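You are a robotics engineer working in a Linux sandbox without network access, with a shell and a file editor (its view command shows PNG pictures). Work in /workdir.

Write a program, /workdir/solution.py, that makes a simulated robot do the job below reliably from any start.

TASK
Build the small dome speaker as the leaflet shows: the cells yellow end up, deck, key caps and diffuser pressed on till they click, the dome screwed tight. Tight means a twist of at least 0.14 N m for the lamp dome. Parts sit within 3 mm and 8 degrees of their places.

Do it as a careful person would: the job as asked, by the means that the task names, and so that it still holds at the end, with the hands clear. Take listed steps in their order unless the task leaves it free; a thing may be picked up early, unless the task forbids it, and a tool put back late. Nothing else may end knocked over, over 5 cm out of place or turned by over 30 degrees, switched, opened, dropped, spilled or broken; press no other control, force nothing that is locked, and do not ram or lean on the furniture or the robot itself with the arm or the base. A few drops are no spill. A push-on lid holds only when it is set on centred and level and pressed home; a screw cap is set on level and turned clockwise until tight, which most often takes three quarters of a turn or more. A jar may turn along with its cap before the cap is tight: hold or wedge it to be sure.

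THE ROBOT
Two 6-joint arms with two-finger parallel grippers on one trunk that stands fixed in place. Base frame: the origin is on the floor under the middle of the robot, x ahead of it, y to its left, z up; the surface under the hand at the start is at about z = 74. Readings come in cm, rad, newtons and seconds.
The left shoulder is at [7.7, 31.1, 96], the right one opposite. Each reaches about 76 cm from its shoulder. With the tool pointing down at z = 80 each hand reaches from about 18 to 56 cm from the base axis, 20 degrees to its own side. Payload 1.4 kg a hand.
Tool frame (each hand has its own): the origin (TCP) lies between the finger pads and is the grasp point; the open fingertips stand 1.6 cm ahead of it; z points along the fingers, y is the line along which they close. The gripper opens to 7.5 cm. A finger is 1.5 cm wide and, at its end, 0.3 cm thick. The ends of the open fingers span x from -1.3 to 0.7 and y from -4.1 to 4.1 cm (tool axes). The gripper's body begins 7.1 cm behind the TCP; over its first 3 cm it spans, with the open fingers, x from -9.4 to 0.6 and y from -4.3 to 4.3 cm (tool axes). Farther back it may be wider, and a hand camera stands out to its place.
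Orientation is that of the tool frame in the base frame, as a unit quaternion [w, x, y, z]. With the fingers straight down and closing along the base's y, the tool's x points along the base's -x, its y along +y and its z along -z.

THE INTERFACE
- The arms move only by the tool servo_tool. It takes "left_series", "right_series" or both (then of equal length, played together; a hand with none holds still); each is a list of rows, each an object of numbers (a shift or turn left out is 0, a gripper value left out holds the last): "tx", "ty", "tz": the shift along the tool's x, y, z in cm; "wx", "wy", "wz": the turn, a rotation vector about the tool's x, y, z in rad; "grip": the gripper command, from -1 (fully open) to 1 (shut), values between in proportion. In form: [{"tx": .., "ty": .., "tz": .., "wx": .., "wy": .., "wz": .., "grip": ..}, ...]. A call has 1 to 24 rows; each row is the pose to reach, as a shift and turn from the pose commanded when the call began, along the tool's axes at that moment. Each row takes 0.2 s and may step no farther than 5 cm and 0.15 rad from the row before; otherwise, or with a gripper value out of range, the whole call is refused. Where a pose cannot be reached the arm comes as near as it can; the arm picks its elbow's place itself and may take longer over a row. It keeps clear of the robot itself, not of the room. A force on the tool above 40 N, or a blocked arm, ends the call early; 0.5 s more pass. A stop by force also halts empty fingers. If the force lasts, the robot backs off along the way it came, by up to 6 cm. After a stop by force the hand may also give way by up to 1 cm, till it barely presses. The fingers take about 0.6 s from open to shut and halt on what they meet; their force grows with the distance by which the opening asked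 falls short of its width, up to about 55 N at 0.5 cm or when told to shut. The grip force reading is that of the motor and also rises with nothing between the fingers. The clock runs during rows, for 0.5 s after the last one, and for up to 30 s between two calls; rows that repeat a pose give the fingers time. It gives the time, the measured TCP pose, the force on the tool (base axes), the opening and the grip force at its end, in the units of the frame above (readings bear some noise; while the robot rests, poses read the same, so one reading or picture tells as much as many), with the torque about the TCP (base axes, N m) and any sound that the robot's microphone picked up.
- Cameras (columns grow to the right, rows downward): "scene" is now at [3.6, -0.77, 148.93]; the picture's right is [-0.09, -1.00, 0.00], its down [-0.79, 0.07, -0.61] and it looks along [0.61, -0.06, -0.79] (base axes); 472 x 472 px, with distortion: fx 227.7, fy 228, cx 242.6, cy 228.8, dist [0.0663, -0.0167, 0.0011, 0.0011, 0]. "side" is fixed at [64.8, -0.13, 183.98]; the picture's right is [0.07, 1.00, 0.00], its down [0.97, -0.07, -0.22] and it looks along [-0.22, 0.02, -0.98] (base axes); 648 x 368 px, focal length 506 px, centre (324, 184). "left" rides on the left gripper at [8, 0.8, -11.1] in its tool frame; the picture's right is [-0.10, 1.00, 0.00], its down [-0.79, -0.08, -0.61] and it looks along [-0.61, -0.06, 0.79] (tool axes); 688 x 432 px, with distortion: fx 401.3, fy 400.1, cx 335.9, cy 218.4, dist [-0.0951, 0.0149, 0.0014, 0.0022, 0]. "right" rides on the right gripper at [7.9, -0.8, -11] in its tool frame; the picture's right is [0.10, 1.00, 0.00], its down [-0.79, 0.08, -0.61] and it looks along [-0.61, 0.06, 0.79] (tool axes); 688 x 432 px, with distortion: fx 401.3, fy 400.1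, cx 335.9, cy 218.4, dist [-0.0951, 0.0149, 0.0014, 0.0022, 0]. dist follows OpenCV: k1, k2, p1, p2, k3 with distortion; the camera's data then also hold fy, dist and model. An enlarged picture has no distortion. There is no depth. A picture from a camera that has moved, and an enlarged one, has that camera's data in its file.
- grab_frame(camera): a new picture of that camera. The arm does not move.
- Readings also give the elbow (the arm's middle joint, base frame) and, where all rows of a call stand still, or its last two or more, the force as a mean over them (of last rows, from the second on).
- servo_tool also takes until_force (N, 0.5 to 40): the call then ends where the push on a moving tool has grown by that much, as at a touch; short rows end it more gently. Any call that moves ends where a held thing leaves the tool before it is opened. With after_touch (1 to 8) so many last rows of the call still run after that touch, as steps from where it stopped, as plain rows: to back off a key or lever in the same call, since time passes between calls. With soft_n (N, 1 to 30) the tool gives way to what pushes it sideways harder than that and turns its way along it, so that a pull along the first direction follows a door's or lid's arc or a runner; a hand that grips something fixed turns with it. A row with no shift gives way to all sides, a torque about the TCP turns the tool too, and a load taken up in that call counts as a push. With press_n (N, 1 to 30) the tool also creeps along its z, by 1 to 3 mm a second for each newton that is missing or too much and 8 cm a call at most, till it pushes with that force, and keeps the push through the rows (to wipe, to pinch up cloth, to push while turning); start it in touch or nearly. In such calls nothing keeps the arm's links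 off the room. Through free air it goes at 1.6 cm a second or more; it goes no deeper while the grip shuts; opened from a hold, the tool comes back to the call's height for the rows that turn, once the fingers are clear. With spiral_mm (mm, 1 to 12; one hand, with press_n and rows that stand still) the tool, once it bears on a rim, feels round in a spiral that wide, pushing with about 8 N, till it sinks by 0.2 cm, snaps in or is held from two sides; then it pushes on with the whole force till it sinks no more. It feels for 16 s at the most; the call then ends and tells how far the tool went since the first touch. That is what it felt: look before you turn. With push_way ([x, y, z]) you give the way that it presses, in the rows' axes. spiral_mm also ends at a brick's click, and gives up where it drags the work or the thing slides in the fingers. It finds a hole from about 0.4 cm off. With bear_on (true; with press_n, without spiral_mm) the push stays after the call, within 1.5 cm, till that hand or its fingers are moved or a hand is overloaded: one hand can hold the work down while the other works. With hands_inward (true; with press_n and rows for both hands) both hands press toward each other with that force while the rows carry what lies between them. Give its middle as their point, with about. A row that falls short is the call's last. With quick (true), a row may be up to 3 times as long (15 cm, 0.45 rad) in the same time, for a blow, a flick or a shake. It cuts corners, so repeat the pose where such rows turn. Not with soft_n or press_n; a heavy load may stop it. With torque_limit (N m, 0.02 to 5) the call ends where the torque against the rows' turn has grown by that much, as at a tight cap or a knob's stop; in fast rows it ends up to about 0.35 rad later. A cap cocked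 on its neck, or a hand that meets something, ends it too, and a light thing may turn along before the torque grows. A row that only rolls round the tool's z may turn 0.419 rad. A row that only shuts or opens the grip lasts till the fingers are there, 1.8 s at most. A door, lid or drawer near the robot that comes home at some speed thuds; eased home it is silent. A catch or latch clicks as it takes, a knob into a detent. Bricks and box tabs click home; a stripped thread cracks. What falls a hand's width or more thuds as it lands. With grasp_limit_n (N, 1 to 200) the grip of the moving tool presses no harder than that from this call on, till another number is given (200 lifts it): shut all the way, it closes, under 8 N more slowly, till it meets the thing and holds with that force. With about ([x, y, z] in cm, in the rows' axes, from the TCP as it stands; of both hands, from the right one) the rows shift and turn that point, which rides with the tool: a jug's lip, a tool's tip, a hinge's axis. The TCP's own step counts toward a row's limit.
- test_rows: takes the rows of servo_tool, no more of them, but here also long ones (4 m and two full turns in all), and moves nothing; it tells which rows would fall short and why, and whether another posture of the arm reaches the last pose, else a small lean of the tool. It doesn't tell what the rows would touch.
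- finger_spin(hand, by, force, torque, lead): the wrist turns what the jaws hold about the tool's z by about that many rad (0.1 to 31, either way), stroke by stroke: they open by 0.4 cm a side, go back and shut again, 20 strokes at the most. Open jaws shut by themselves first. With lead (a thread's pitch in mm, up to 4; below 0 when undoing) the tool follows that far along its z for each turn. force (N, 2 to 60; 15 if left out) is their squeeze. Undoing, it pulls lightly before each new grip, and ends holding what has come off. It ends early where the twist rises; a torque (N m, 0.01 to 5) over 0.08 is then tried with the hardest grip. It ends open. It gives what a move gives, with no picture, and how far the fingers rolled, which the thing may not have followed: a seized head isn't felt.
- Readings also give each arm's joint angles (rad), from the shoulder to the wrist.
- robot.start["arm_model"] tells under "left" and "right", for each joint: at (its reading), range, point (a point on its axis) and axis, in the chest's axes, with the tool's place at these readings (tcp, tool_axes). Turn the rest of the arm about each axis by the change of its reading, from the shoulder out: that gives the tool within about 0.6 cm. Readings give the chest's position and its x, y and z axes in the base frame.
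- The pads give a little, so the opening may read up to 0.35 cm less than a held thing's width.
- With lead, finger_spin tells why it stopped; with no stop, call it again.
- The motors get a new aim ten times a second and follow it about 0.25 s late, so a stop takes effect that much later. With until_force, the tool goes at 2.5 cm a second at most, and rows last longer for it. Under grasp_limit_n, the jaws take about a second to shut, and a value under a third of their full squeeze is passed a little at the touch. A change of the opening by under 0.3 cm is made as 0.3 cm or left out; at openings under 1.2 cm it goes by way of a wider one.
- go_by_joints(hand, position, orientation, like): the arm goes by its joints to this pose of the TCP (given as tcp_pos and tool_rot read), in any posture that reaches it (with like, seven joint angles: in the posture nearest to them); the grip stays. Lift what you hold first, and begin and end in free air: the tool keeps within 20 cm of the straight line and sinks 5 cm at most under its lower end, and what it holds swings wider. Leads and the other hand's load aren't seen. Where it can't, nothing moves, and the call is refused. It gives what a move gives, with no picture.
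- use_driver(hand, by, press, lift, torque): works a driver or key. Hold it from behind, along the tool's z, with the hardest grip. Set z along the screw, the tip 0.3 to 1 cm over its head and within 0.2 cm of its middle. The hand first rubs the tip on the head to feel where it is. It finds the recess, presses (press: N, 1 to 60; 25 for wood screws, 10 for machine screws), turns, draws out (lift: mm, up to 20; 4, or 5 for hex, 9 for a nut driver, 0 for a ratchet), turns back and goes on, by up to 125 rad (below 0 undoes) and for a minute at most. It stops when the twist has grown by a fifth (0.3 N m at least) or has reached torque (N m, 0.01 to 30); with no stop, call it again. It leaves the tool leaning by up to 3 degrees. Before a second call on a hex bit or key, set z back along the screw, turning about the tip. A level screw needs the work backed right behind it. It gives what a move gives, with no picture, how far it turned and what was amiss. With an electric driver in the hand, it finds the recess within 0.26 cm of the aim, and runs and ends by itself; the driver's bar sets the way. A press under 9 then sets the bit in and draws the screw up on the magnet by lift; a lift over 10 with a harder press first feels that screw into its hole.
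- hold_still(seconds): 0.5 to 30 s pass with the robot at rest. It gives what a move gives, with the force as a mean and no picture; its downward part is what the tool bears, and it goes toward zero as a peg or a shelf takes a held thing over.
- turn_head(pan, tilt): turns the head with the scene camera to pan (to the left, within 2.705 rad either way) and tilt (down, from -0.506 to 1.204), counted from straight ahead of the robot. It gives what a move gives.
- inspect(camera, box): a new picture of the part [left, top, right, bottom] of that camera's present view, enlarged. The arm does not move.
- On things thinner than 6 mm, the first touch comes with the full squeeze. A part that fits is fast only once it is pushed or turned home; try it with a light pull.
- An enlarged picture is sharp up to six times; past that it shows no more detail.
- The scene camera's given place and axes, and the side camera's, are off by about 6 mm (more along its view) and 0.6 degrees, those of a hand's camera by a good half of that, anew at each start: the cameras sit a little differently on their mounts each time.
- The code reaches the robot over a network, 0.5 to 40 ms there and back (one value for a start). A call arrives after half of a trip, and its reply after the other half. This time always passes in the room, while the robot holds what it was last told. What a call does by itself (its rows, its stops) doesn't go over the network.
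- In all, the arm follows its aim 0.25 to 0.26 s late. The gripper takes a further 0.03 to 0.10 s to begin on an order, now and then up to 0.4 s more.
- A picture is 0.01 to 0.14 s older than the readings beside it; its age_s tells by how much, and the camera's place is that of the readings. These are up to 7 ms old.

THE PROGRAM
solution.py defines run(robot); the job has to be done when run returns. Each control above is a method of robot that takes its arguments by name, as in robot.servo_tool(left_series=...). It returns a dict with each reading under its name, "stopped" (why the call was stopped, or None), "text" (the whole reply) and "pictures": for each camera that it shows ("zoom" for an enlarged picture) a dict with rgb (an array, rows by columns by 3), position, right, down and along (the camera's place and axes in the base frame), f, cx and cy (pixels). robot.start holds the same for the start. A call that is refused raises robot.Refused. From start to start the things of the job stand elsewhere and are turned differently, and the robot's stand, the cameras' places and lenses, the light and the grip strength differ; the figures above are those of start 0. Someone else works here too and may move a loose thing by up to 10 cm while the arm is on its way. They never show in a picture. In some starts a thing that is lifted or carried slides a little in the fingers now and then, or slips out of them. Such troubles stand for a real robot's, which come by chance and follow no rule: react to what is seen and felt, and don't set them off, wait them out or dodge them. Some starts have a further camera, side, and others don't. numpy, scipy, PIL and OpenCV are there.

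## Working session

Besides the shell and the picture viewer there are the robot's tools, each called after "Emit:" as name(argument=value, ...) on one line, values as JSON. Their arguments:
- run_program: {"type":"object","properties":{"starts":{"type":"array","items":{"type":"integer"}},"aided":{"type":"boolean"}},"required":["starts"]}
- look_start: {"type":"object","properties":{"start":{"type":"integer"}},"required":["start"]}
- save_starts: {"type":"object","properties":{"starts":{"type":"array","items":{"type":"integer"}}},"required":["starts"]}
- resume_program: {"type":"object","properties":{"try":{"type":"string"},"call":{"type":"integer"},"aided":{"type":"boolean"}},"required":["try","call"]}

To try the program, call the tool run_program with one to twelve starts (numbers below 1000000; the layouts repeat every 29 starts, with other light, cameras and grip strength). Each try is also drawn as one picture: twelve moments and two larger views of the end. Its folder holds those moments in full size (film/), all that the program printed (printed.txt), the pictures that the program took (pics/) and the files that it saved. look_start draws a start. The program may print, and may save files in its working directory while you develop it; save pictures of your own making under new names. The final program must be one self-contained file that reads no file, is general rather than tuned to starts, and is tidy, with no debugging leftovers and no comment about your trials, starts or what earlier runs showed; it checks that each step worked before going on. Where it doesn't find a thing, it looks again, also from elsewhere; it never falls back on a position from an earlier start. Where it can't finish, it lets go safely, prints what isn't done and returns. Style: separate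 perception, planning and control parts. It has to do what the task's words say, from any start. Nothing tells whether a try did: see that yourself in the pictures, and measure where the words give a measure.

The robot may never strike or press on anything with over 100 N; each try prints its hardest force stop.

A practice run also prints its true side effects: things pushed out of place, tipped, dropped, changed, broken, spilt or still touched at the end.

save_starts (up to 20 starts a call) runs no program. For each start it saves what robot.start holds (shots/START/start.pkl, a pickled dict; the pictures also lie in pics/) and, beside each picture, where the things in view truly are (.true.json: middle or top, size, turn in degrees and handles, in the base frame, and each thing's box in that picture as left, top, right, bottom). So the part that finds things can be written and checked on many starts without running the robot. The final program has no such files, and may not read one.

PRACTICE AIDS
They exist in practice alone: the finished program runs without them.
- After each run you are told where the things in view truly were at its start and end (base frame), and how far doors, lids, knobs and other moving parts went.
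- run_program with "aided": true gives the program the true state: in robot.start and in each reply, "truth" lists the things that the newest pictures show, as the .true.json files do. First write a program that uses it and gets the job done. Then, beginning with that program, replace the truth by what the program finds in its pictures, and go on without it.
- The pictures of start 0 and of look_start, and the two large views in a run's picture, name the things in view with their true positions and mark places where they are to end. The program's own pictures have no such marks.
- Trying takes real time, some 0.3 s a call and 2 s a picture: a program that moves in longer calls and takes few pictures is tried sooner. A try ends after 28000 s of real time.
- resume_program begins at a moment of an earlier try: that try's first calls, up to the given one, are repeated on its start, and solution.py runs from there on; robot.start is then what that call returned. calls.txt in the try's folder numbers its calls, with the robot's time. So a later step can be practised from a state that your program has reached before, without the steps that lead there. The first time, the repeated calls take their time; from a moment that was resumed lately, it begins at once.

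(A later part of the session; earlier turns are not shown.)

```bash
cd /workdir; cat src/25_world.py src/30_plan.py
```

```text
class Belief:
    """A Kalman filter over named groups of small errors."""

    def __init__(self):
        self.mean, self.covariance, self.slots = np.zeros(0), np.zeros((0, 0)), {}

    def __getitem__(self, key):
        return self.mean[self.slots[key]]

    def renew(self, key, covariance, kept=0.0):
        """Keeps a share of what is known of a group of errors and draws the rest anew."""
        if key not in self.slots:
            self.slots[key] = slice(len(self.mean), len(self.mean) + len(covariance))
            self.mean, self.covariance = (np.pad(a, (0, len(covariance))) for a in (self.mean, self.covariance))
        slot = self.slots[key]
        self.mean[slot] *= kept
        self.covariance[slot] *= kept
        self.covariance[:, slot] *= kept
        self.loosen(key, (1 - kept ** 2) * covariance)

    def loosen(self, key, covariance):
        self.covariance[self.slots[key], self.slots[key]] += covariance

    def predict(self, camera, node):
        """The pose of a node in a camera's frame, and its covariance."""
        frame, slopes = self._linearised(camera, node)
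        return frame, slopes @ self.covariance @ slopes.T

    def update(self, camera, node, seen, information):
        before = self.mean.copy()
        for _ in range(3):
            frame, slopes = self._linearised(camera, node)
            miss = difference(frame, seen) + slopes @ (self.mean - before)
            cross = self.covariance @ slopes.T
            gain = cross @ np.linalg.solve(np.eye(6) + information @ slopes @ cross, information)
            self.mean = before + gain @ miss
            if np.abs(miss).max() < 0.02:
                break
        self.covariance -= gain @ cross.T
        self.covariance = (self.covariance + self.covariance.T) / 2

    def _linearised(self, camera, node):
        frame, slopes = inverse(camera.pose()) @ node.pose(), np.zeros((6, len(self.mean)))
        for key in set(camera.keys() + node.keys()):
            for i in range(self.slots[key].start, self.slots[key].stop):
                self.mean[i] += 1e-5
                slopes[:, i] = difference(frame, inverse(camera.pose()) @ node.pose()) / 1e-5
                self.mean[i] -= 1e-5
        return frame, slopes


class Node:
    """Something whose pose hangs on that of a parent (None for the base), with an uncertain error."""

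    def __init__(self, belief, parent=None, frame=np.eye(4), spread=np.zeros((6, 6))):
        self.belief = belief
        self.attach(parent, frame, spread)

    def attach(self, parent, frame, spread):
        self.parent, self.frame = parent, frame
        self.belief.renew(self, spread)

    def local(self):
        return nudged(self.frame, self.belief[self])

    def pose(self):
        return self.parent.pose() @ self.local() if self.parent else self.local()

    def keys(self):
        return [self] + (self.parent.keys() if self.parent else [])


class Hand(Node):
    """What is known of one arm: its readings, and how far its tool truly lies from them."""

    WOBBLE = variances(0.035, 0.035, 0.035, 0.0012, 0.0012, 0.0012)   # what joint offsets don't explain
    PLAY = 0.0021                                                     # of the first joint, either way

    def __init__(self, belief, start, side):
        super().__init__(belief, spread=self.WOBBLE)
        self.side, self.kinematics, self.slack = side, Kinematics(start, side), 0.0
        belief.renew((self, "joints"), variances(0.02, 0.02, 0.02, 0.06, 0.06, 0.06, 0.001))
        self.joints = np.array(start[side + "_joint angles"], float)[Kinematics.JOINTS]
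        self.reading = self._tool_reading(start)
        self.take(start)
        self.lens = View(start["pictures"][side])
        self.camera = Node(belief, self, inverse(self.reading) @ self.lens.frame,
                           variances(0.3, 0.3, 0.3, 0.006, 0.006, 0.006))
        self.fingers = Node(belief, self)

    def _tool_reading(self, reply):
        w, x, y, z = reply[self.side + "_tool_rot"]
        return pose(reply[self.side + "_tcp_pos"], Rotation.from_quat([x, y, z, w]).as_matrix())

    def take(self, reply):
        self.gap = reply[self.side + "_finger_gap"]
        self.force, self.torque = np.array(reply[self.side + "_ft_force"]), np.array(reply[self.side + "_torque"])
        self.move_to(self._tool_reading(reply), np.array(reply[self.side + "_joint angles"])[Kinematics.JOINTS])

    def move_to(self, reading, guess):
        joints = self.kinematics.solve(reading, guess)
        joints = guess if joints is None else joints
        step = difference(self.reading, reading)
        travel = max(np.linalg.norm(step[:3]) + 15 * np.linalg.norm(step[3:]) - 0.05, 0.0)
        self.belief.renew(self, self.WOBBLE, np.exp(-travel / 12))
        self.slack = float(np.clip(self.slack + (joints[0] - self.joints[0]) / self.PLAY, -1, 1))
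        self.reading, self.joints = reading, joints

    def offsets(self):
        """True joint angles less those that are read."""
        errors = self.belief[self, "joints"]
        return errors[:6] - np.eye(6)[0] * self.slack * (self.PLAY + errors[6])

    def pose(self):
        return nudged(self.kinematics.forward(self.joints + self.offsets())[0], self.belief[self])

    def keys(self):
        return [self, (self, "joints")]

    def joints_for(self, tool, guess=None):
        """The joint readings at which the tool truly has this pose, or None."""
        joints = self.kinematics.solve(nudged(tool, -self.belief[self]), guess)
        return None if joints is None else joints - self.offsets()


class Part(Node):
    def __init__(self, belief, design):
        super().__init__(belief)
        self.design, self.name, self.shape = design, design.name, design.shape
        self.done = False

    def middle(self):
        return apply(self.pose(), (0, 0, self.shape.height / 2))

    def doubt(self, *sigmas):
        """Allows for the part having shifted along, and turned about, its parent's axes."""
        pivot = np.zeros(3) if isinstance(self.parent, Hand) else self.local()[:3, 3]
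        self.belief.loosen(self, spread_about(self.local(), pivot, sigmas))


class World:
    """The parts and hands as the cameras have seen them. A part without a parent has not been found."""

    def __init__(self, robot):
        self.robot, self.belief = robot, Belief()
        self.table = Node(self.belief, None, upright(0, 0, TABLE), variances(0, 0, 0.3, 0, 0, 0))
        self.hands = {side: Hand(self.belief, robot.start, side) for side in ("left", "right")}
        self.parts = [Part(self.belief, design) for design in designs()]
        self.foot = self.parts[0]
        self.head, self.head_lens = None, None

    def take(self, reply):
        for hand in self.hands.values():
            hand.take(reply)

    def known(self, but=()):
        return [part for part in self.parts if part.parent and part not in but]

    def seat(self, part):
        return self.foot.pose() @ pose(part.design.seat)

    def rest(self, part, frame, shift, turn):
        """Takes a part to lie loose at this pose, give or take a shift (cm) and a turn about the vertical."""
        local = inverse(self.table.pose()) @ frame
        part.attach(self.table, local, spread_about(local, local[:3, 3], (shift, shift, 0.15, 0.004, 0.004, turn)))

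    # ---- the head camera

    def aim_head(self):
        self.robot.turn_head(pan=-0.1, tilt=1.0)
        self.head_lens = View(self.robot.grab_frame(camera="scene")["pictures"]["scene"])
        self.head = Node(self.belief, None, self.head_lens.frame, variances(0.5, 0.5, 0.7, 0.01, 0.01, 0.01))

    def table_views(self):
        """Enlarged pictures of the head camera that cover the table, each with the camera's pose."""
        views = []
        for y in (33, 7, -19, -46):
            spot = apply(inverse(self.head_lens.frame), (47, y, TABLE + 2))
            pixel, half = self.head_lens.project(spot), self.head_lens.focal[0] * 20 / spot[2]
            views.append((self._enlarged("scene", pixel - half, pixel + half), self.head.pose()))
        return views

    def find(self, part, views):
        """Searches the table for a part; tells whether it was found."""
        part.parent = None
        others = [(other.shape, other.pose()) for other in self.known()]
        matches = search_table(views, part.shape, [upright(0, 0, TRAY_FLOOR / 2)], part.design.keyed, others)
        matches = [(match, place) for match, place in matches if place[0, 3] < 69]
        if not matches or matches[0][0].merit() < 0.25:
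            return False
        match, place = matches[0]
        self.rest(part, upright(*place[:2, 3], TABLE + TRAY_FLOOR / 2, yaw_of(place)), 2.0, 0.2)
        part.doubt(0, 0, 0.15, 0, 0, 0)
        self._accept(self.head, part, match)
        return True

    # ---- the hand cameras

    def _enlarged(self, camera, low, high):
        box = [round(float(value), 1) for value in (*low, *high)]
        return View(self.robot.inspect(camera=camera, box=box)["pictures"]["zoom"])

    def picture(self, hand, points, margin):
        """A picture of a hand's camera, enlarged to hold these points with a margin (cm) around them."""
        seen = apply(inverse(hand.camera.pose()), points)
        pixels, scale = hand.lens.project(seen), hand.lens.focal[0] / max(np.median(seen[:, 2]), 8)
        size = np.array([hand.lens.width, hand.lens.height], float)
        low, high = np.clip(pixels.min(0) - margin * scale, 0, size), np.clip(pixels.max(0) + margin * scale, 0, size)
        half = size / 2 * min(1.0, max(((high - low) / size).max(), scale / 70, 1 / 6))
        middle = np.clip((low + high) / 2, half, size - half)
        view = self._enlarged(hand.side, middle - half, middle + half)
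        hand.move_to(view.frame @ inverse(hand.camera.frame), hand.joints)
        return view

    def picture_of(self, hand, parts):
        doubt = max(np.trace(self.belief.predict(hand.camera, part)[1][:3, :3]) for part in parts) ** 0.5
        points = np.concatenate([apply(part.pose(), part.shape.corners()) for part in parts])
        return self.picture(hand, points, 0.4 + 2 * doubt)

    def sight(self, hand, view, part):
        """Looks for a part where a hand's picture should show it, and learns from it if it is there."""
        frame, spread = self.belief.predict(hand.camera, part)
        spread = 2 * spread + variances(0.08, 0.08, 0.08, 0.012, 0.012, 0.02)
        match = Match(view, part.shape, frame, spread, self._scenery(hand, view, part))
        good = match.samples > 15 and match.score > 0.3 and match.colour_score() > 0.25
        if good:
            self._accept(hand.camera, part, match)
        return good

    def look(self, hand, parts):
        """Takes one picture of some parts; tells for each whether it was seen."""
        view = self.picture_of(hand, parts)
        return [self.sight(hand, view, part) for part in parts]

    def look_at_fingers(self, hand):
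        """Learns where the camera sits on the hand."""
        tips = [(x, y * (hand.gap / 2 + 1), z) for z, x, _, _ in FINGER[:2] for y in (-1, 1)]
        view = self.picture(hand, apply(hand.pose(), tips), 1.5)
        frame, spread = self.belief.predict(hand.camera, hand.fingers)
        match = Match(view, fingers_shape(hand.gap), frame, 2 * spread + variances(*[0.03] * 3, *[0.002] * 3))
        if match.score > 0.3:
            self._accept(hand.camera, hand.fingers, match)
        return match.score > 0.3

    def _scenery(self, hand, view, part):
        """What else may show in a picture, in the camera's frame."""
        back, here = inverse(hand.camera.pose()), part.middle()
        bodies = [(fingers_shape(each.gap), back @ each.pose()) for each in self.hands.values()
                  if np.linalg.norm(each.pose()[:3, 3] - here) < 16 or each is hand]
        return bodies + [(other.shape, back @ other.pose()) for other in self.known(but=[part])
                         if np.linalg.norm(other.middle() - here) < 9 + other.shape.radius + part.shape.radius]

    def _accept(self, camera, node, match):
        ray, size = inverse(match.frame)[:3, 3], match.shape.radius
        noise = variances(0.012, 0.012, 0.012, *[0.002 + 0.012 / size] * 3)
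        noise[:3, :3] += np.outer(ray, ray) * (0.002 + 0.008 / size) ** 2
        information = 0.3 * match.information
        information = np.linalg.solve(np.eye(6) + information @ noise, information)
        frame, spread = self.belief.predict(camera, node)
        miss = difference(frame, match.frame)
        self.surprise = miss @ np.linalg.solve(np.eye(6) + information @ spread, information) @ miss
        self.belief.update(camera, node, match.frame, information)


# ======================================================================
# Planning
# ======================================================================

def hand_balls(gap):
    """The gripper, its wrist and its camera as balls (x, y, z, radius) in the tool's frame."""
    balls = []
    for z in (1.55, 1.2, 0.8, 0.3, -0.3, -1.1, -1.9, -2.7, -3.5, -4.3, -5.0, -6.0, -6.9):
        front, inner, outer = (np.interp(-z, -FINGER[:, 0], FINGER[:, i]) for i in (1, 2, 3))
        for x in np.linspace(front, FINGER_BACK, 2 + int((FINGER_BACK - front) / 0.5)):
            balls += [(x, side * (gap / 2 + y), z, 0.0) for side in (-1, 1)
                      for y in np.linspace(max(inner, 0), outer, 2 + int((outer - inner) / 1.2))]
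    balls += [(x, y, -8.4, 1.6) for x in np.linspace(-8.4, -0.4, 6) for y in np.linspace(-3.6, 3.6, 6)]
    balls += [(-4.4, 0, z, 4.2) for z in (-12, -16, -20, -24)]
    balls += [(8.6, y, -12.2, 3.0) for y in (-0.8, 0.8)] + [(3.5, 0, -13, 2.0)]
    return np.array(balls)


def part_balls(part):
    """Points on the rims of a part, in its own frame."""
    balls = []
    for x, y, _, radius, bottom, top in part.design.solids:
        angles = np.linspace(0, 2 * np.pi, 6 + int(6 * radius), endpoint=False)
        for z in np.linspace(bottom, top, 2 + int((top - bottom) / 2)):
            balls += [(x + radius * np.cos(a), y + radius * np.sin(a), z, 0.0) for a in angles]
    return np.array(balls)


def moved_balls(frame, balls):
    return np.c_[apply(frame, balls[:, :3]), balls[:, 3]]


class Room:
    """The free space around one hand."""

    def __init__(self, world, hand, placed=None):
        """placed maps parts to poses that stand in for their present ones, or to None to leave them out."""
        places = {part: part.pose() for part in world.known() if part.parent is not hand} | (placed or {})
        self.parts = [(part, place, inverse(place), np.array(part.design.solids, float).T)
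                      for part, place in places.items() if place is not None]
        self.table = world.table.pose()[2, 3]
        other, = (each for each in world.hands.values() if each is not hand)
        elbow, wrist = other.kinematics.forward(other.joints)[2][2:4]
        gripper = hand_balls(other.gap)
        gripper = np.r_[gripper[gripper[:, 3] > 0], gripper[gripper[:, 3] == 0][::12] + (0, 0, 0, 0.7)]
        self.other_arm = np.r_[moved_balls(other.pose(), gripper), np.c_[np.linspace(elbow, wrist, 7), np.full(7, 5.0)]]

    def clearance(self, balls, floor):
        """How far some balls keep from everything, a plane at floor over the table included."""
        points, radii = balls[:, :3], balls[:, 3]
        least = (points[:, 2] - 1.3 * radii).min() - self.table - floor
        low, high = points.min(0) - 9, points.max(0) + 9
        for part, place, back, (x, y, inner, outer, bottom, top) in self.parts:
            if (place[:2, 3] > low[:2]).all() and (place[:2, 3] < high[:2]).all():
                local = apply(back, points)
                ring = np.hypot(local[:, :1] - x, local[:, 1:2] - y)
                side = np.maximum(np.where(inner > 0, inner - ring, -np.inf), ring - outer)
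                over = np.maximum(bottom - local[:, 2:], local[:, 2:] - top)
                distance = np.hypot(np.maximum(side, 0), np.maximum(over, 0)) + np.minimum(np.maximum(side, over), 0)
                least = min(least, (distance.min(1) - radii).min())
        coarse = np.r_[balls[radii > 0], balls[::10]]
        apart = cdist(coarse[:, :3], self.other_arm[:, :3]) - coarse[:, 3:] - self.other_arm[:, 3]
        return min(least, apart.min() - 2.0, FAR_EDGE - (points[:, 0] + radii).max())


FAR_EDGE = 73.0     # the hands stay short of the leaflet and of what stands behind the trays


def strain(hand, tool):
    """A cost for the arm's posture at a pose of its tool; infinite where it cannot get there."""
    joints = hand.joints_for(tool)
    if joints is None:
        return np.inf
    spare = np.minimum(joints - hand.kinematics.limits[:, 0], hand.kinematics.limits[:, 1] - joints)
    spare[2] -= 0.25
    if spare.min() < 0.04:
        return np.inf
    return float((np.maximum(0, 1 - spare / 0.4) ** 2).sum() * 2 + 0.12 * joints[5] ** 2 + (joints[4] - np.pi / 2) ** 2)


def grip_pose(design, heading, tilt, side):
    """The tool's pose in a part's frame when it holds the part."""
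    rotation = hand_rotation(heading, tilt)
    spot = {"foot": (side * POST_X, 0, 0), "grille": 4.55 * side * rotation[:, 1]}.get(design.name, (0, 0, 0))
    pad = np.array([0.5 * np.sin(tilt) - 0.1, 0, FINGER_TIP])
    height = design.grip_height + max((FINGER_BACK - pad[0]) * np.sin(tilt), 0)
    return pose(np.array(spot) + (0, 0, height) - rotation @ pad, rotation)


def opening(design, spare):
    return float(np.clip(design.width + 2 * spare, 1.4, FULL_GAP))


@dataclass
class Transfer:
    """How a part gets to its goal: the hand, its pose on the part, and the part's turn about its axis there."""

    cost: float
    hand: Hand = None
    grip: np.ndarray = None
    spin: float = 0.0


def plan_transfer(world, hand, part, goal, spins):
    """The best way for a hand to take a part and set it at a goal; spins are (turn, cost) pairs."""
    design, start = part.design, part.pose()
    ends = {"take": (Room(world, hand), hand_balls(opening(design, TAKE_SPARE)), 2.5),
            "leave": (Room(world, hand, {part: None}), hand_balls(opening(design, LEAVE_SPARE)), design.entry + 2.5)}
    known = {}

    def cost_at(end, tool):
        key = end, (tool.round(2) + 0.0).tobytes()
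        if key not in known:
            room, balls, lift = ends[end]
            known[key] = strain(hand, tool)
            if np.isfinite(known[key]):
                clearance = room.clearance(moved_balls(tool, balls), 0.0)
                known[key] += 4 * max(0.0, 1 - clearance / 0.6) ** 2 if clearance > 0.1 else np.inf
            if np.isfinite(known[key]):
                known[key] += 0.3 * strain(hand, shifted(tool, (0, 0, lift)))
        return known[key]

    takes = []
    for side in (-1, 1) if design.name in ("foot", "grille") else (1,):
        for heading in np.arange(0, 360, 90 if design.name == "board" else 10) * DEG:
            for tilt in np.arange(0, 45, 4) * DEG:
                grip = grip_pose(design, heading, tilt, side)
                takes.append((cost_at("take", start @ grip) + 6 * (tilt - 0.07) ** 2, grip))
    best = Transfer(np.inf)
    for take_cost, grip in sorted(takes, key=lambda take: take[0])[:60]:
        for spin, spin_cost in spins:
            if take_cost + spin_cost < best.cost:
                cost = take_cost + spin_cost + cost_at("leave", goal @ upright(0, 0, 0, spin) @ grip)
                if cost < best.cost:
                    best = Transfer(cost, hand, grip, spin)
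    return best


TAKE_SPARE, LEAVE_SPARE = 0.6, 0.35     # between each open jaw and the part


def view_pose(point, rotation, distance, angle=22 * DEG):
    """A pose of the tool from which its camera sees a point clear of the fingers."""
    return pose(point - rotation @ (8 - distance * np.sin(angle), 0, distance * np.cos(angle) - 11), rotation)


def plan_view(world, hand, part, heading, tilt):
    """A free pose near this heading and tilt from which a hand's camera sees a part, or None."""
    room, balls = Room(world, hand), hand_balls(FULL_GAP)
    distance = max(19.0, 4.4 * np.hypot(part.shape.radius, part.shape.height / 2))
    options = [(abs(turn) / 20 + abs(lean) / 10 + back / 4, turn, lean, back) for turn in range(-120, 121, 20)
               for lean in (-20, -10, 0, 10, 20, 30) for back in (0, 3, 6, 10)]
    for _, turn, lean, back in sorted(options):
        tool = view_pose(part.middle(), hand_rotation(heading + turn * DEG, tilt + lean * DEG), distance + back)
        if strain(hand, tool) < 4 and room.clearance(moved_balls(tool, balls), TRAY_RIM) > 2:
            return tool
    return None


def interpolate(hand, start, goal, stride):
    """Joint readings along a straight line, with the turn that the joints would make; None if out of reach."""
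    first, last = hand.joints_for(start), hand.joints_for(goal)
    if first is None or last is None:
        return None
    length = max(np.linalg.norm((goal - start)[:3, 3]), 32 * np.linalg.norm(difference(start, goal)[3:]),
                 28 * np.abs(last - first).max())
    path = []
    for share in np.linspace(0, 1, 2 + int(length / stride))[1:]:
        blend = first + share * (last - first) + hand.offsets()
        tool = pose(start[:3, 3] + share * (goal - start)[:3, 3], hand.kinematics.forward(blend)[0][:3, :3])
        joints = hand.joints_for(tool, blend)
        limits = hand.kinematics.limits
        if joints is None or (joints < limits[:, 0]).any() or (joints > limits[:, 1]).any():
            return None
        path.append((tool, joints))
    return path


def plan_route(world, hand, goal, gap):
    """The lowest free way for a hand and its load: up, across and down. Returns its corners, or None."""
    start, room = hand.pose(), Room(world, hand)
    balls = np.concatenate([hand_balls(hand.gap), hand_balls(gap)[::3]]
                           + [moved_balls(part.local(), part_balls(part)) for part in world.parts if part.parent is hand])

    def clearance(tool):
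        return room.clearance(moved_balls(tool, balls), TRAY_RIM - 0.5)

    def is_free(first, last, margin):
        path = interpolate(hand, first, last, 1.2)
        return path is not None and all(clearance(tool) >= margin for tool, _ in path[::2] + path[1::2])

    def corners_over(end):
        margin, inward = min(1.0, clearance(end) - 0.2), np.r_[unit(hand.kinematics.base - end[:2, 3]), 0]
        for height in (0, 1.5, 3, 5, 7.5, 10, 13, 17):
            for pull in (0, 3, 6):
                corner = shifted(end, pull * inward + (0, 0, height))
                if np.isfinite(strain(hand, corner)) or not height + pull:
                    if clearance(corner) >= 1.0 and is_free(end, corner, margin):
                        yield height + pull, corner
                    break

    pairs = [(a + b, up, down) for (a, up), (b, down) in product(corners_over(start), corners_over(goal))]
    for _, up, down in sorted(pairs, key=lambda pair: pair[0]):
        if is_free(up, down, 1.0):
            return [up, down, goal]
    return None
```

```bash
cd /workdir; cat dev/tk.py dev/tk2.py dev/find1.py dev/exp2.py dev/mont.py; cat solution.py | head -50; cat shots/0/pics/000_scene.true.json | head -c 3000
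```

```text
import glob,pickle,os,sys,json
import numpy as np
np.set_printoptions(precision=3, suppress=True, linewidth=170)
def load(*names):
    for n in names: exec(compile(open(n).read(),n,'exec'),globals())
load('/workdir/src/00_head.py','/workdir/src/10_shape.py','/workdir/src/15_parts.py','/workdir/src/20_view.py','/workdir/src/22_fit.py')
from PIL import Image
def draw(view,items,gam=0.55,scale=2,res=None):
    im=(255*(view.rgb/255.)**gam).astype(np.uint8); im=cv2.resize(im,None,fx=scale,fy=scale,interpolation=cv2.INTER_CUBIC)
    for k,(o,fr) in enumerate(items):
        if not o.count: continue
        px,n=o.place(fr); off,tr=o.matches(fr,3,1.0)
        for p,a,t in zip(px,off,tr):
            c=(0,255,0) if abs(a)<1.0 and t>0.3 else (255,0,0)
            cv2.circle(im,tuple(np.round(((p+0.5)*scale-0.5)*16).astype(int)),20,c,-1,cv2.LINE_AA,4)
    return im
def sheet(ims,cols,out='/tmp/a.png',rot=True):
    h=max(i.shape[0] for i in ims); w=max(i.shape[1] for i in ims)
    W=np.zeros((h*((len(ims)+cols-1)//cols),w*cols,3),np.uint8)
    for k,i in enumerate(ims):
        if rot: i=i[::-1,::-1]
        W[(k//cols)*h:(k//cols)*h+i.shape[0],(k%cols)*w:(k%cols)*w+i.shape[1]]=i
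    Image.fromarray(W).save(out)
def tpose(t):
    return upright(t['centre'][0],t['centre'][1],t['foot_top_z'][0],t['yaw']*DEG)

def _matches(self,frame,reach,blur):
    off,tr=self.peaks(frame,reach,blur,3); k=(tr*np.exp(-0.5*(off/(0.5*reach))**2)).argmax(1)[:,None]
    return np.take_along_axis(off,k,1)[:,0],np.take_along_axis(tr,k,1)[:,0]
Outline.matches=_matches
def multistart(v,sh,fr,n=150,reach=24,others=()):
    rng=np.random.default_rng(0); f0=fr; C=np.diag(1/np.array([2,2,2,.05,.05,.05])**2)
    for reach,blur,n,widths in((reach,1.5,n,(5,4,3,3,2,2,1.5,1.5,1.5)),(10,1.2,60,(3,2,2,1.5,1.2,1.2)),(4,1.,1,(1.5,1,1,1))):
        o=Outline(v,sh,fr,others); J=o.slopes(fr)
        cov=np.linalg.inv(J.T@J/o.count*6/(0.45*reach)**2+C)
        st=rng.multivariate_normal(np.zeros(6),cov,n); st[0]=0
        step,sc,inf=descend(o,fr,(difference(fr,f0),C),reach,blur,st,widths); fr=nudged(fr,step)
    return fr,sc/o.weights.sum()

def shift_search(v,shape,fr,R=90,blur=3.0,others=()):
    o=Outline(v,shape,fr,others,spacing=12); px,n=o.place(fr)
    g=np.arange(-R,R+1,3.); sh=np.stack(np.meshgrid(g,g),-1).reshape(-1,2)
    P=px[:,None]+sh[None]
    G=(tone(v.sample(P+n[:,None]*2,blur))-tone(v.sample(P-n[:,None]*2,blur)))*blur/2
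    r=o.response(G); sc=(r/(r+0.2)*o.weights[:,None]).sum(0)
    s=sh[sc.argmax()]; c=fr[:3,3]; a=v.rays(v.project(c)+s)
    return pose(rotation=turn_between(c,a))@fr

SH={'speaker foot':foot_shape(),'battery cell':cell_shape(),'circuit board':board_shape(),'spacer sleeve':spacer_shape(),'speaker driver':driver_shape(),'grille sleeve':grille_shape(),'lamp deck':deck_shape(),'power key cap':cap_shape('red'),'light key cap':cap_shape('yellow'),'light diffuser':diffuser_shape(),'lamp dome':dome_shape()}
import glob,pickle,os,sys,json,time
import numpy as np
np.set_printoptions(precision=2, suppress=True, linewidth=170)
for n in sorted(glob.glob('/workdir/src/*.py')): exec(compile(open(n).read(),n,'exec'),globals())
NAMES={'speaker foot':'foot','battery cell':'cell','circuit board':'board','spacer sleeve':'spacer','speaker driver':'driver','grille sleeve':'grille','lamp deck':'deck','power key cap':'red key cap','light key cap':'yellow key cap','light diffuser':'diffuser','lamp dome':'dome'}
def tpose(t): return upright(t['centre'][0],t['centre'][1],t['foot_top_z'][0],t['yaw']*DEG)
class Fake:
    def __init__(s,st): s.start=st
def fake_world(s):
    st=pickle.load(open(f'/workdir/shots/{s}/start.pkl','rb')); W=World(Fake(st)); T={}
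    for f in glob.glob(f'/workdir/shots/{s}/pics/*.true.json'):
        for t in json.load(open(f))['things']: T[(t['name'],tuple(t['centre']))]=t
    for t in T.values():
        p=[p for p in W.parts if p.name==NAMES.get(t['name']) and not p.parent]
        if p: W.rest(p[0],tpose(t),0.1,0.01)
    return W
def put(h,tool):
    j=h.joints_for(tool); h.move_to(h.kinematics.forward(j)[0],j)
def ht(tool): return round(np.degrees(np.arctan2(-tool[0,1],tool[1,1]))),round(np.degrees(np.arcsin(-tool[2,0])))
from tk import *
import collections,time
KEY={'speaker foot','circuit board','speaker driver','lamp deck'}
R=collections.defaultdict(list)
for f in sorted(glob.glob('../runs/010_*/log.pkl'))[int(sys.argv[1])::2]:
    out,st=pickle.load(open(f,'rb')); vs=[View(t) for t in out['tiles']]; views=[(v,v.frame) for v in vs]; t0=time.time()
    for name,sh in SH.items():
        ms=search_table(views,sh,[upright(0,0,0 if 'foot' in name else .4)],24 if name in KEY else 1)
        ts=[t for t in out['truth']+st['truth'] if t['name']==name]; row=[]
        for m,P in ms[:3]:
            d=[np.linalg.norm(P[:2,3]-t['centre'][:2]) for t in ts]; ok=len(d) and min(d)<2
            row.append('%s%.2f/%.2f'%('*' if ok else ' ',m.score,m.colour_score())+('(%.0f)'%(wrap(yaw_of(P)-ts[0]['yaw']*DEG)/DEG) if ok and name in KEY else ''))
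        R[name].append(' '.join(row))
    print(time.time()-t0)
for k,v in R.items(): print('%-15s'%k,'  |  '.join(v))
def run(robot):
    A=Raw(robot,'right'); L=Raw(robot,'left')
    L.go(pose([25,45,98],hand_rotation(0.6,0)),hold=2); A.go(pose([24,-48,98],hand_rotation(-0.7,0)),hold=2)
    r=robot.turn_head(pan=-0.1,tilt=1.0); print(list(r))
    r=robot.grab_frame(camera='scene'); v=View(r['pictures']['scene']); out=dict(full=r['pictures']['scene'],truth=r['truth'],tiles=[],fingers={})
    for y in(33,7,-19,-46):
        c=apply(inverse(v.frame),[49,y,76]); u=v.project(c); h=v.focal[0]*19/c[2]
        z=robot.inspect(camera='scene',box=[float(x) for x in np.r_[u-h,u+h]]); out['tiles'].append(z['pictures']['zoom'])
    print(list(z))
    for side in('left','right'):
        z=robot.inspect(camera=side,box=[160,100,520,326]); out['fingers'][side]=z
    pickle.dump((out,{k:v for k,v in robot.start.items()}),open('log.pkl','wb'))
import sys,glob
from PIL import Image, ImageDraw
def mont(fs,cols,out,scale=1.0,rot=False,gain=None):
    ims=[Image.open(f).convert('RGB') for f in fs]
    w=int(max(i.width for i in ims)*scale); h=int(max(i.height for i in ims)*scale)
    W=Image.new('RGB',(w*cols,h*((len(ims)+cols-1)//cols)))
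    for k,(i,f) in enumerate(zip(ims,fs)):
        if rot: i=i.rotate(180)
        if gain: i=i.point(lambda v:int(255*(v/255)**gain))
        i=i.resize((int(i.width*scale),int(i.height*scale)),Image.LANCZOS)
        ImageDraw.Draw(i).text((3,3),f.split('/')[-1],fill=(255,255,0))
        W.paste(i,((k%cols)*w,(k//cols)*h))
    W.save(out)
if __name__=='__main__':
    import argparse
    a=argparse.ArgumentParser(); a.add_argument('fs',nargs='+'); a.add_argument('-c',type=int,default=3); a.add_argument('-s',type=float,default=1); a.add_argument('-r',action='store_true'); a.add_argument('-g',type=float,default=None); a.add_argument('-o',default='/tmp/a.png')
    a=a.parse_args(); mont(a.fs,a.c,a.o,a.s,a.r,a.g)
"""Builds the small dome speaker of the leaflet with two arms.

The file has five parts: geometry helpers, the shapes of the parts, perception,
motion planning and arm control, and the assembly itself.
Lengths are in cm, angles in rad, poses are 4 x 4 matrices.
"""
import cv2
import numpy as np
from scipy.spatial import ConvexHull
from scipy.spatial.transform import Rotation

DEG = np.pi / 180


# ======================================================================
# Geometry helpers
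# ======================================================================

def rot(vector):
    return cv2.Rodrigues(np.array(vector, float))[0]


def rotvec(matrix):
    skew = 0.5 * np.array([matrix[2, 1] - matrix[1, 2], matrix[0, 2] - matrix[2, 0], matrix[1, 0] - matrix[0, 1]])
    sine, cosine = np.sqrt(skew @ skew), 0.5 * (matrix[0, 0] + matrix[1, 1] + matrix[2, 2] - 1)
    if cosine < -0.9:
        return Rotation.from_matrix(matrix).as_rotvec()
    return skew * np.arctan2(sine, cosine) / max(sine, 1e-12)


def pose(position=(0, 0, 0), rotation=None):
    out = np.eye(4)
    out[:3, 3] = position
    if rotation is not None:
        out[:3, :3] = rotation
    return out


def upright(x, y, z, yaw=0.0):
    return pose((x, y, z), rot((0, 0, yaw)))


def inverse(frame):
    return pose(-frame[:3, :3].T @ frame[:3, 3], frame[:3, :3].T)


def apply(frame, points):
    return np.asarray(points, float) @ frame[:3, :3].T + frame[:3, 3]


{"time_s": 0.0, "things": [{"name": "speaker foot", "centre": [49.0, -6.7, 79.2], "size": [9.4, 9.4, 10.5], "yaw": 94.0, "tilt": 0, "foot_top_z": [74.0, 84.5], "box": [236, 237, 258, 263]}, {"name": "battery cell", "centre": [44.7, 22.7, 76.1], "size": [1.8, 1.8, 3.5], "yaw": -90.0, "tilt": 0, "foot_top_z": [74.4, 77.9], "box": [165, 260, 173, 269]}, {"name": "battery cell", "centre": [44.7, 17.2, 76.1], "size": [1.8, 1.8, 3.5], "yaw": -90.0, "tilt": 0, "foot_top_z": [74.4, 77.9], "box": [181, 260, 188, 268]}, {"name": "circuit board", "centre": [54.0, 23.2, 75.1], "size": [8.0, 8.0, 1.5], "yaw": -65.0, "tilt": 0, "foot_top_z": [74.4, 75.9], "box": [161, 237, 182, 255]}, {"name": "spacer sleeve", "centre": [44.7, 33.7, 75.2], "size": [1.3, 1.3, 1.6], "yaw": -90.0, "tilt": 0, "foot_top_z": [74.4, 76.0]}, {"name": "spacer sleeve", "centre":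 [44.7, 28.2, 75.2], "size": [1.3, 1.3, 1.6], "yaw": -90.0, "tilt": 0, "foot_top_z": [74.4, 76.0], "box": [152, 264, 157, 270]}, {"name": "speaker driver", "centre": [54.0, 35.2, 75.4], "size": [8.0, 8.0, 2.0], "yaw": -120.0, "tilt": 0, "foot_top_z": [74.4, 76.4], "box": [129, 240, 151, 258]}, {"name": "grille sleeve", "centre": [50.4, -40.2, 78.9], "size": [9.4, 9.4, 9.0], "yaw": -102.0, "tilt": 0, "foot_top_z": [74.4, 83.4], "box": [319, 222, 352, 254]}, {"name": "lamp deck", "centre": [53.7, -26.1, 75.4], "size": [9.4, 9.4, 2.1], "yaw": -67.0, "tilt": 0, "foot_top_z": [74.4, 76.5]}, {"name": "power key cap", "centre": [45.4, -19.7, 74.9], "size": [1.2, 1.2, 1.1], "yaw": -102.0, "tilt": 0, "foot_top_z": [74.4, 75.5]}, {"name": "light key cap", "centre": [44.4, -24.1, 74.9], "size": [1.2, 1.2, 1.1], "yaw": -102.0, "tilt": 0, "foot_top_z": [74.4, 75.5]}, {"name": "light diffuser", "centre": [40.7, -41.2, 76.3], "size": [2.2, 2.2, 3.8], "yaw": -102.0, "tilt": 0, "foot_top_z": [74.4, 78.2], "box": [339, 258, 348, 267]}, {"name": "lamp dome", "centre": [43.8, -31.8, 77.6], "size": [5.6, 5.6, 6.4], "yaw": -102.0, "tilt": 0, "foot_top_z": [74.4, 80.8], "box": [308, 246, 327, 265]}, {"name": "right speaker tray", "centre": [48.9, -31.7, 74.7], "size": [29.0, 20.0, 1.4], "yaw": -102.0, "tilt": 0, "foot_top_z": [74.0, 75.4], "box": [273, 225, 355, 275]}, {"name": "left speaker tray", "centre": [50.5, 27.7, 74.7], "size": [29.0, 20.0, 1.4], "yaw": -90.0, "tilt": 0, "foot_top_z": [74.0, 75.4], "box": [112, 230, 198, 283]}]}
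```

View /workdir/start0/pics/000_scene.png

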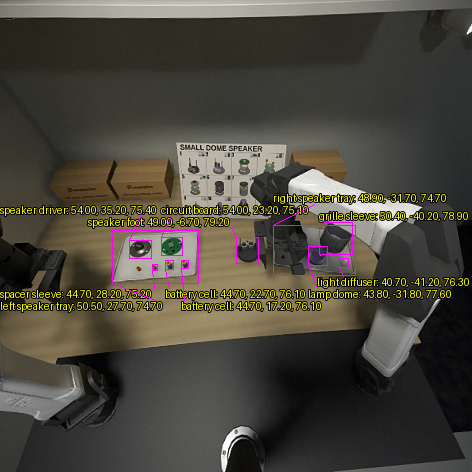

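```bash
cd /workdir; ls runs/002_start0 runs/002_start0/pics | head -60; cat runs/002_start0/calls.txt | head -30; cat dev/exp1.py; cat dev/base.py
```

```text
runs/002_start0:
calls.txt
film
film.png
pics
printed.txt
solution.py

runs/002_start0/pics:
000_left.json
000_left.png
000_right.json
000_right.png
000_scene.json
000_scene.png
000_side.json
000_side.png
001_zoom.json
001_zoom.png
002_zoom.json
002_zoom.png
003_zoom.json
003_zoom.png
004_zoom.json
004_zoom.png
005_zoom.json
005_zoom.png
006_zoom.json
006_zoom.png
007_zoom.json
007_zoom.png
008_zoom.json
008_zoom.png
1 0.0 s inspect
2 0.1 s inspect
3 0.1 s inspect
4 0.1 s inspect
5 0.1 s inspect
6 0.1 s inspect
7 0.1 s inspect
8 0.1 s inspect
import pickle
class Raw:
    def __init__(s,robot,side):
        s.robot=robot; s.side=side; s.K=Kinematics(robot.start,side); s.upd(robot.start); s.cmd=s.read.copy(); s.log=[]
    def upd(s,r):
        s.r=r; q=r[s.side+'_tool_rot']; s.read=pose(r[s.side+'_tcp_pos'],Rotation.from_quat([*q[1:],q[0]]).as_matrix())
        s.q=np.array(r[s.side+'_joint angles'])[Kinematics.JOINTS]
    def go(s,T,n=None,hold=0,tag='',grip=None,**kw):
        d=difference(s.cmd,T); n=n or max(1,int(np.ceil(max(np.linalg.norm(d[:3])/4,np.linalg.norm(d[3:])/0.14))))
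        rows=[dict(zip(['tx','ty','tz','wx','wy','wz'],map(float,d*i/n))) for i in list(range(1,n+1))+[n]*hold]
        if grip is not None:
            for r in rows: r['grip']=grip
        r=s.robot.servo_tool(**{s.side+'_series':rows},**kw); s.cmd=T.copy(); s.upd(r)
        s.log.append(dict(tag=tag,cmd=T.copy(),read=s.read,q=s.q,f=r[s.side+'_ft_force'],t=r[s.side+'_torque'],stopped=r['stopped'],text=r['text'],clock=r['clock']))
        return r
def run(robot):
    A=Raw(robot,'right'); L=Raw(robot,'left')
    L.go(pose([28,42,98],hand_rotation(0.3,0)))
    H=lambda z,t=0,x=32,y=0: pose([x,y,z],hand_rotation(50*DEG,t*DEG))
    A.go(pose([30,-20,96],hand_rotation(0.3,0))); A.go(H(96),grip=1); T=H(86); A.go(T,hold=3)
    # repeatability with different speeds
    for n in(2,4,8):
        for k in range(3):
            A.go(shifted(T,[0,0,2]),n=2,tag='up'); A.go(T,n=n,tag=f'rep{n}'); A.go(T,n=1,hold=4,tag='wait')
    for dx,dy in((.05,0),(.1,0),(.2,0),(0,0),(-.1,0),(0,.1),(0,.2),(0,0),(0,-.1),(0,-.2),(0,0)):
        A.go(shifted(T,[dx,dy,2]),n=2,tag='up'); A.go(shifted(T,[dx,dy,0]),n=4,tag='off')
    for dx,dy in((0,0),(.05,0),(.1,0),(.2,0),(0,0),(-.1,0),(0,.1),(0,.2),(0,0),(0,-.1),(0,-.2),(0,0)):
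        A.go(shifted(T,[.8,-.7,2]),n=2,tag='up'); A.go(shifted(T,[dx,dy,0]),n=4,tag='slant')
    # slow descent
    A.go(shifted(T,[0,0,2]),n=2,tag='up')
    for k in range(1,16): A.go(shifted(T,[0,0,2-0.2*k]),n=1,tag='slow')
    q0=A.K.solve(T,A.q)
    for j,st in((0,.001),(1,.002),(2,.002),(3,.002),(4,.002),(5,.002)):
        for k in list(range(1,10))+list(range(8,-10,-1))+[0]:
            q=q0.copy(); q[j]+=k*st; A.go(A.K.forward(q)[0],n=1,tag=f'j{j}')
    for t in(0,12):
        A.go(H(79,t),hold=2,tag='pre')
        for k in range(1,40):
            r=A.go(H(78-0.25*k,t),n=1,hold=1,tag=f'push{t}')
            if r['stopped'] or r['right_ft_force'][2]>32 or r['right_ft_force'][2]<-32: break
        A.go(H(79,t),hold=2,tag='back')
        robot.go_by_joints(hand='right',position=[32,0,79],orientation=list(np.roll(Rotation.from_matrix(H(79,t)[:3,:3]).as_quat(),1))); A.go(H(79,t),tag='joints')
        A.go(H(73,t),n=12,until_force=5,tag='until'); A.cmd=A.read.copy(); A.go(A.cmd,hold=3,tag='after')
        for f in(10,20,30):
            A.go(A.cmd,hold=9,press_n=f,tag=f'press{f}'); A.go(A.cmd,hold=2,tag='after')
        A.go(shifted(A.cmd,[0,0,4]),hold=2,tag='back'); A.cmd=A.read.copy()
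    pickle.dump((A.log,{k:v for k,v in robot.start.items() if k!='pictures'}),open('log.pkl','wb'))
import numpy as np, json, pickle
from scipy.spatial.transform import Rotation as Rot
np.set_printoptions(precision=3, suppress=True, linewidth=160)
def q2R(q): return Rot.from_quat([q[1],q[2],q[3],q[0]]).as_matrix()
def R2q(R):
    q=Rot.from_matrix(R).as_quat(); return [q[3],q[0],q[1],q[2]]
def rz(a): return Rot.from_rotvec([0,0,a]).as_matrix()
def ry(a): return Rot.from_rotvec([0,a,0]).as_matrix()
def rx(a): return Rot.from_rotvec([a,0,0]).as_matrix()
DOWN=np.diag([-1.,1,-1])
class Arm:
    def __init__(s,robot,side):
        s.robot=robot; s.side=side; s.upd(robot.start); s.cp=s.p.copy(); s.cR=s.R.copy()
    def upd(s,r):
        s.r=r; s.p=np.array(r[s.side+'_tcp_pos']); s.R=q2R(r[s.side+'_tool_rot'])
    def rows(s,p,R,step=4.0,astep=0.14,grip=None):
        d=s.cR.T@(np.array(p)-s.cp); w=Rot.from_matrix(s.cR.T@R).as_rotvec()
        n=max(1,int(np.ceil(max(np.linalg.norm(d)/step,np.linalg.norm(w)/astep))))
        out=[]
        for i in range(1,n+1):
            a=i/n; row=dict(zip(['tx','ty','tz','wx','wy','wz'],map(float,np.r_[d*a,w*a])))
            if grip is not None: row['grip']=grip
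            out.append(row)
        return out
    def go(s,p,R=None,step=4.0,astep=0.14,grip=None,hold=0,**kw):
        R=s.cR if R is None else R
        rows=s.rows(p,R,step,astep,grip); rows+=[rows[-1]]*hold
        r=s.robot.servo_tool(**{s.side+'_series':rows},**kw)
        s.cp=np.array(p,float); s.cR=R; s.upd(r); return r
    def err(s):
        return s.p-s.cp, np.degrees(Rot.from_matrix(s.R@s.cR.T).as_rotvec())
def proj(pic,P):
    d=np.asarray(P,float)-pic['position']; x=d@pic['right']/(d@pic['along']); y=d@pic['down']/(d@pic['along'])
    if 'dist' in pic:
        k1,k2,p1,p2,k3=pic['dist']; r2=x*x+y*y; g=1+k1*r2+k2*r2*r2+k3*r2**3
        x,y=x*g+2*p1*x*y+p2*(r2+2*x*x), y*g+p1*(r2+2*y*y)+2*p2*x*y
    return np.stack([pic['f']*x+pic['cx'],pic.get('fy',pic['f'])*y+pic['cy']],-1)
def zoom(robot,cam,P,w,pic=None):
    pic=pic or robot.grab_frame(camera=cam)['pictures'][cam]
    H,W=pic['rgb'].shape[:2]; u,v=proj(pic,P); h=w*H/W
    u=np.clip(u,w/2,W-w/2); v=np.clip(v,h/2,H-h/2)
    return robot.inspect(camera=cam,box=[float(u-w/2),float(v-h/2),float(u+w/2),float(v+h/2)])['pictures']['zoom']
```

```bash
cd /workdir; ls runs/003_start7/pics runs/004_start7/pics | grep png | tr '\n' ' '; python3 dev/mont.py runs/002_start0/pics/00[1-8]_zoom.png -c 4 -s 0.7 -o /tmp/a.png
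```

```text
000_left.png 000_right.png 000_scene.png 000_side.png 001_zoom.png 003_right.png 005_right.png 006_zoom.png 007_zoom.png 008_zoom.png 009_zoom.png 010_zoom.png 011_zoom.png 000_left.png 000_right.png 000_scene.png 000_side.png 003_right.png 004_zoom.png 005_zoom.png 006_zoom.png 007_zoom.png 008_zoom.png 009_zoom.png 010_zoom.png 011_zoom.png 012_zoom.png 
```

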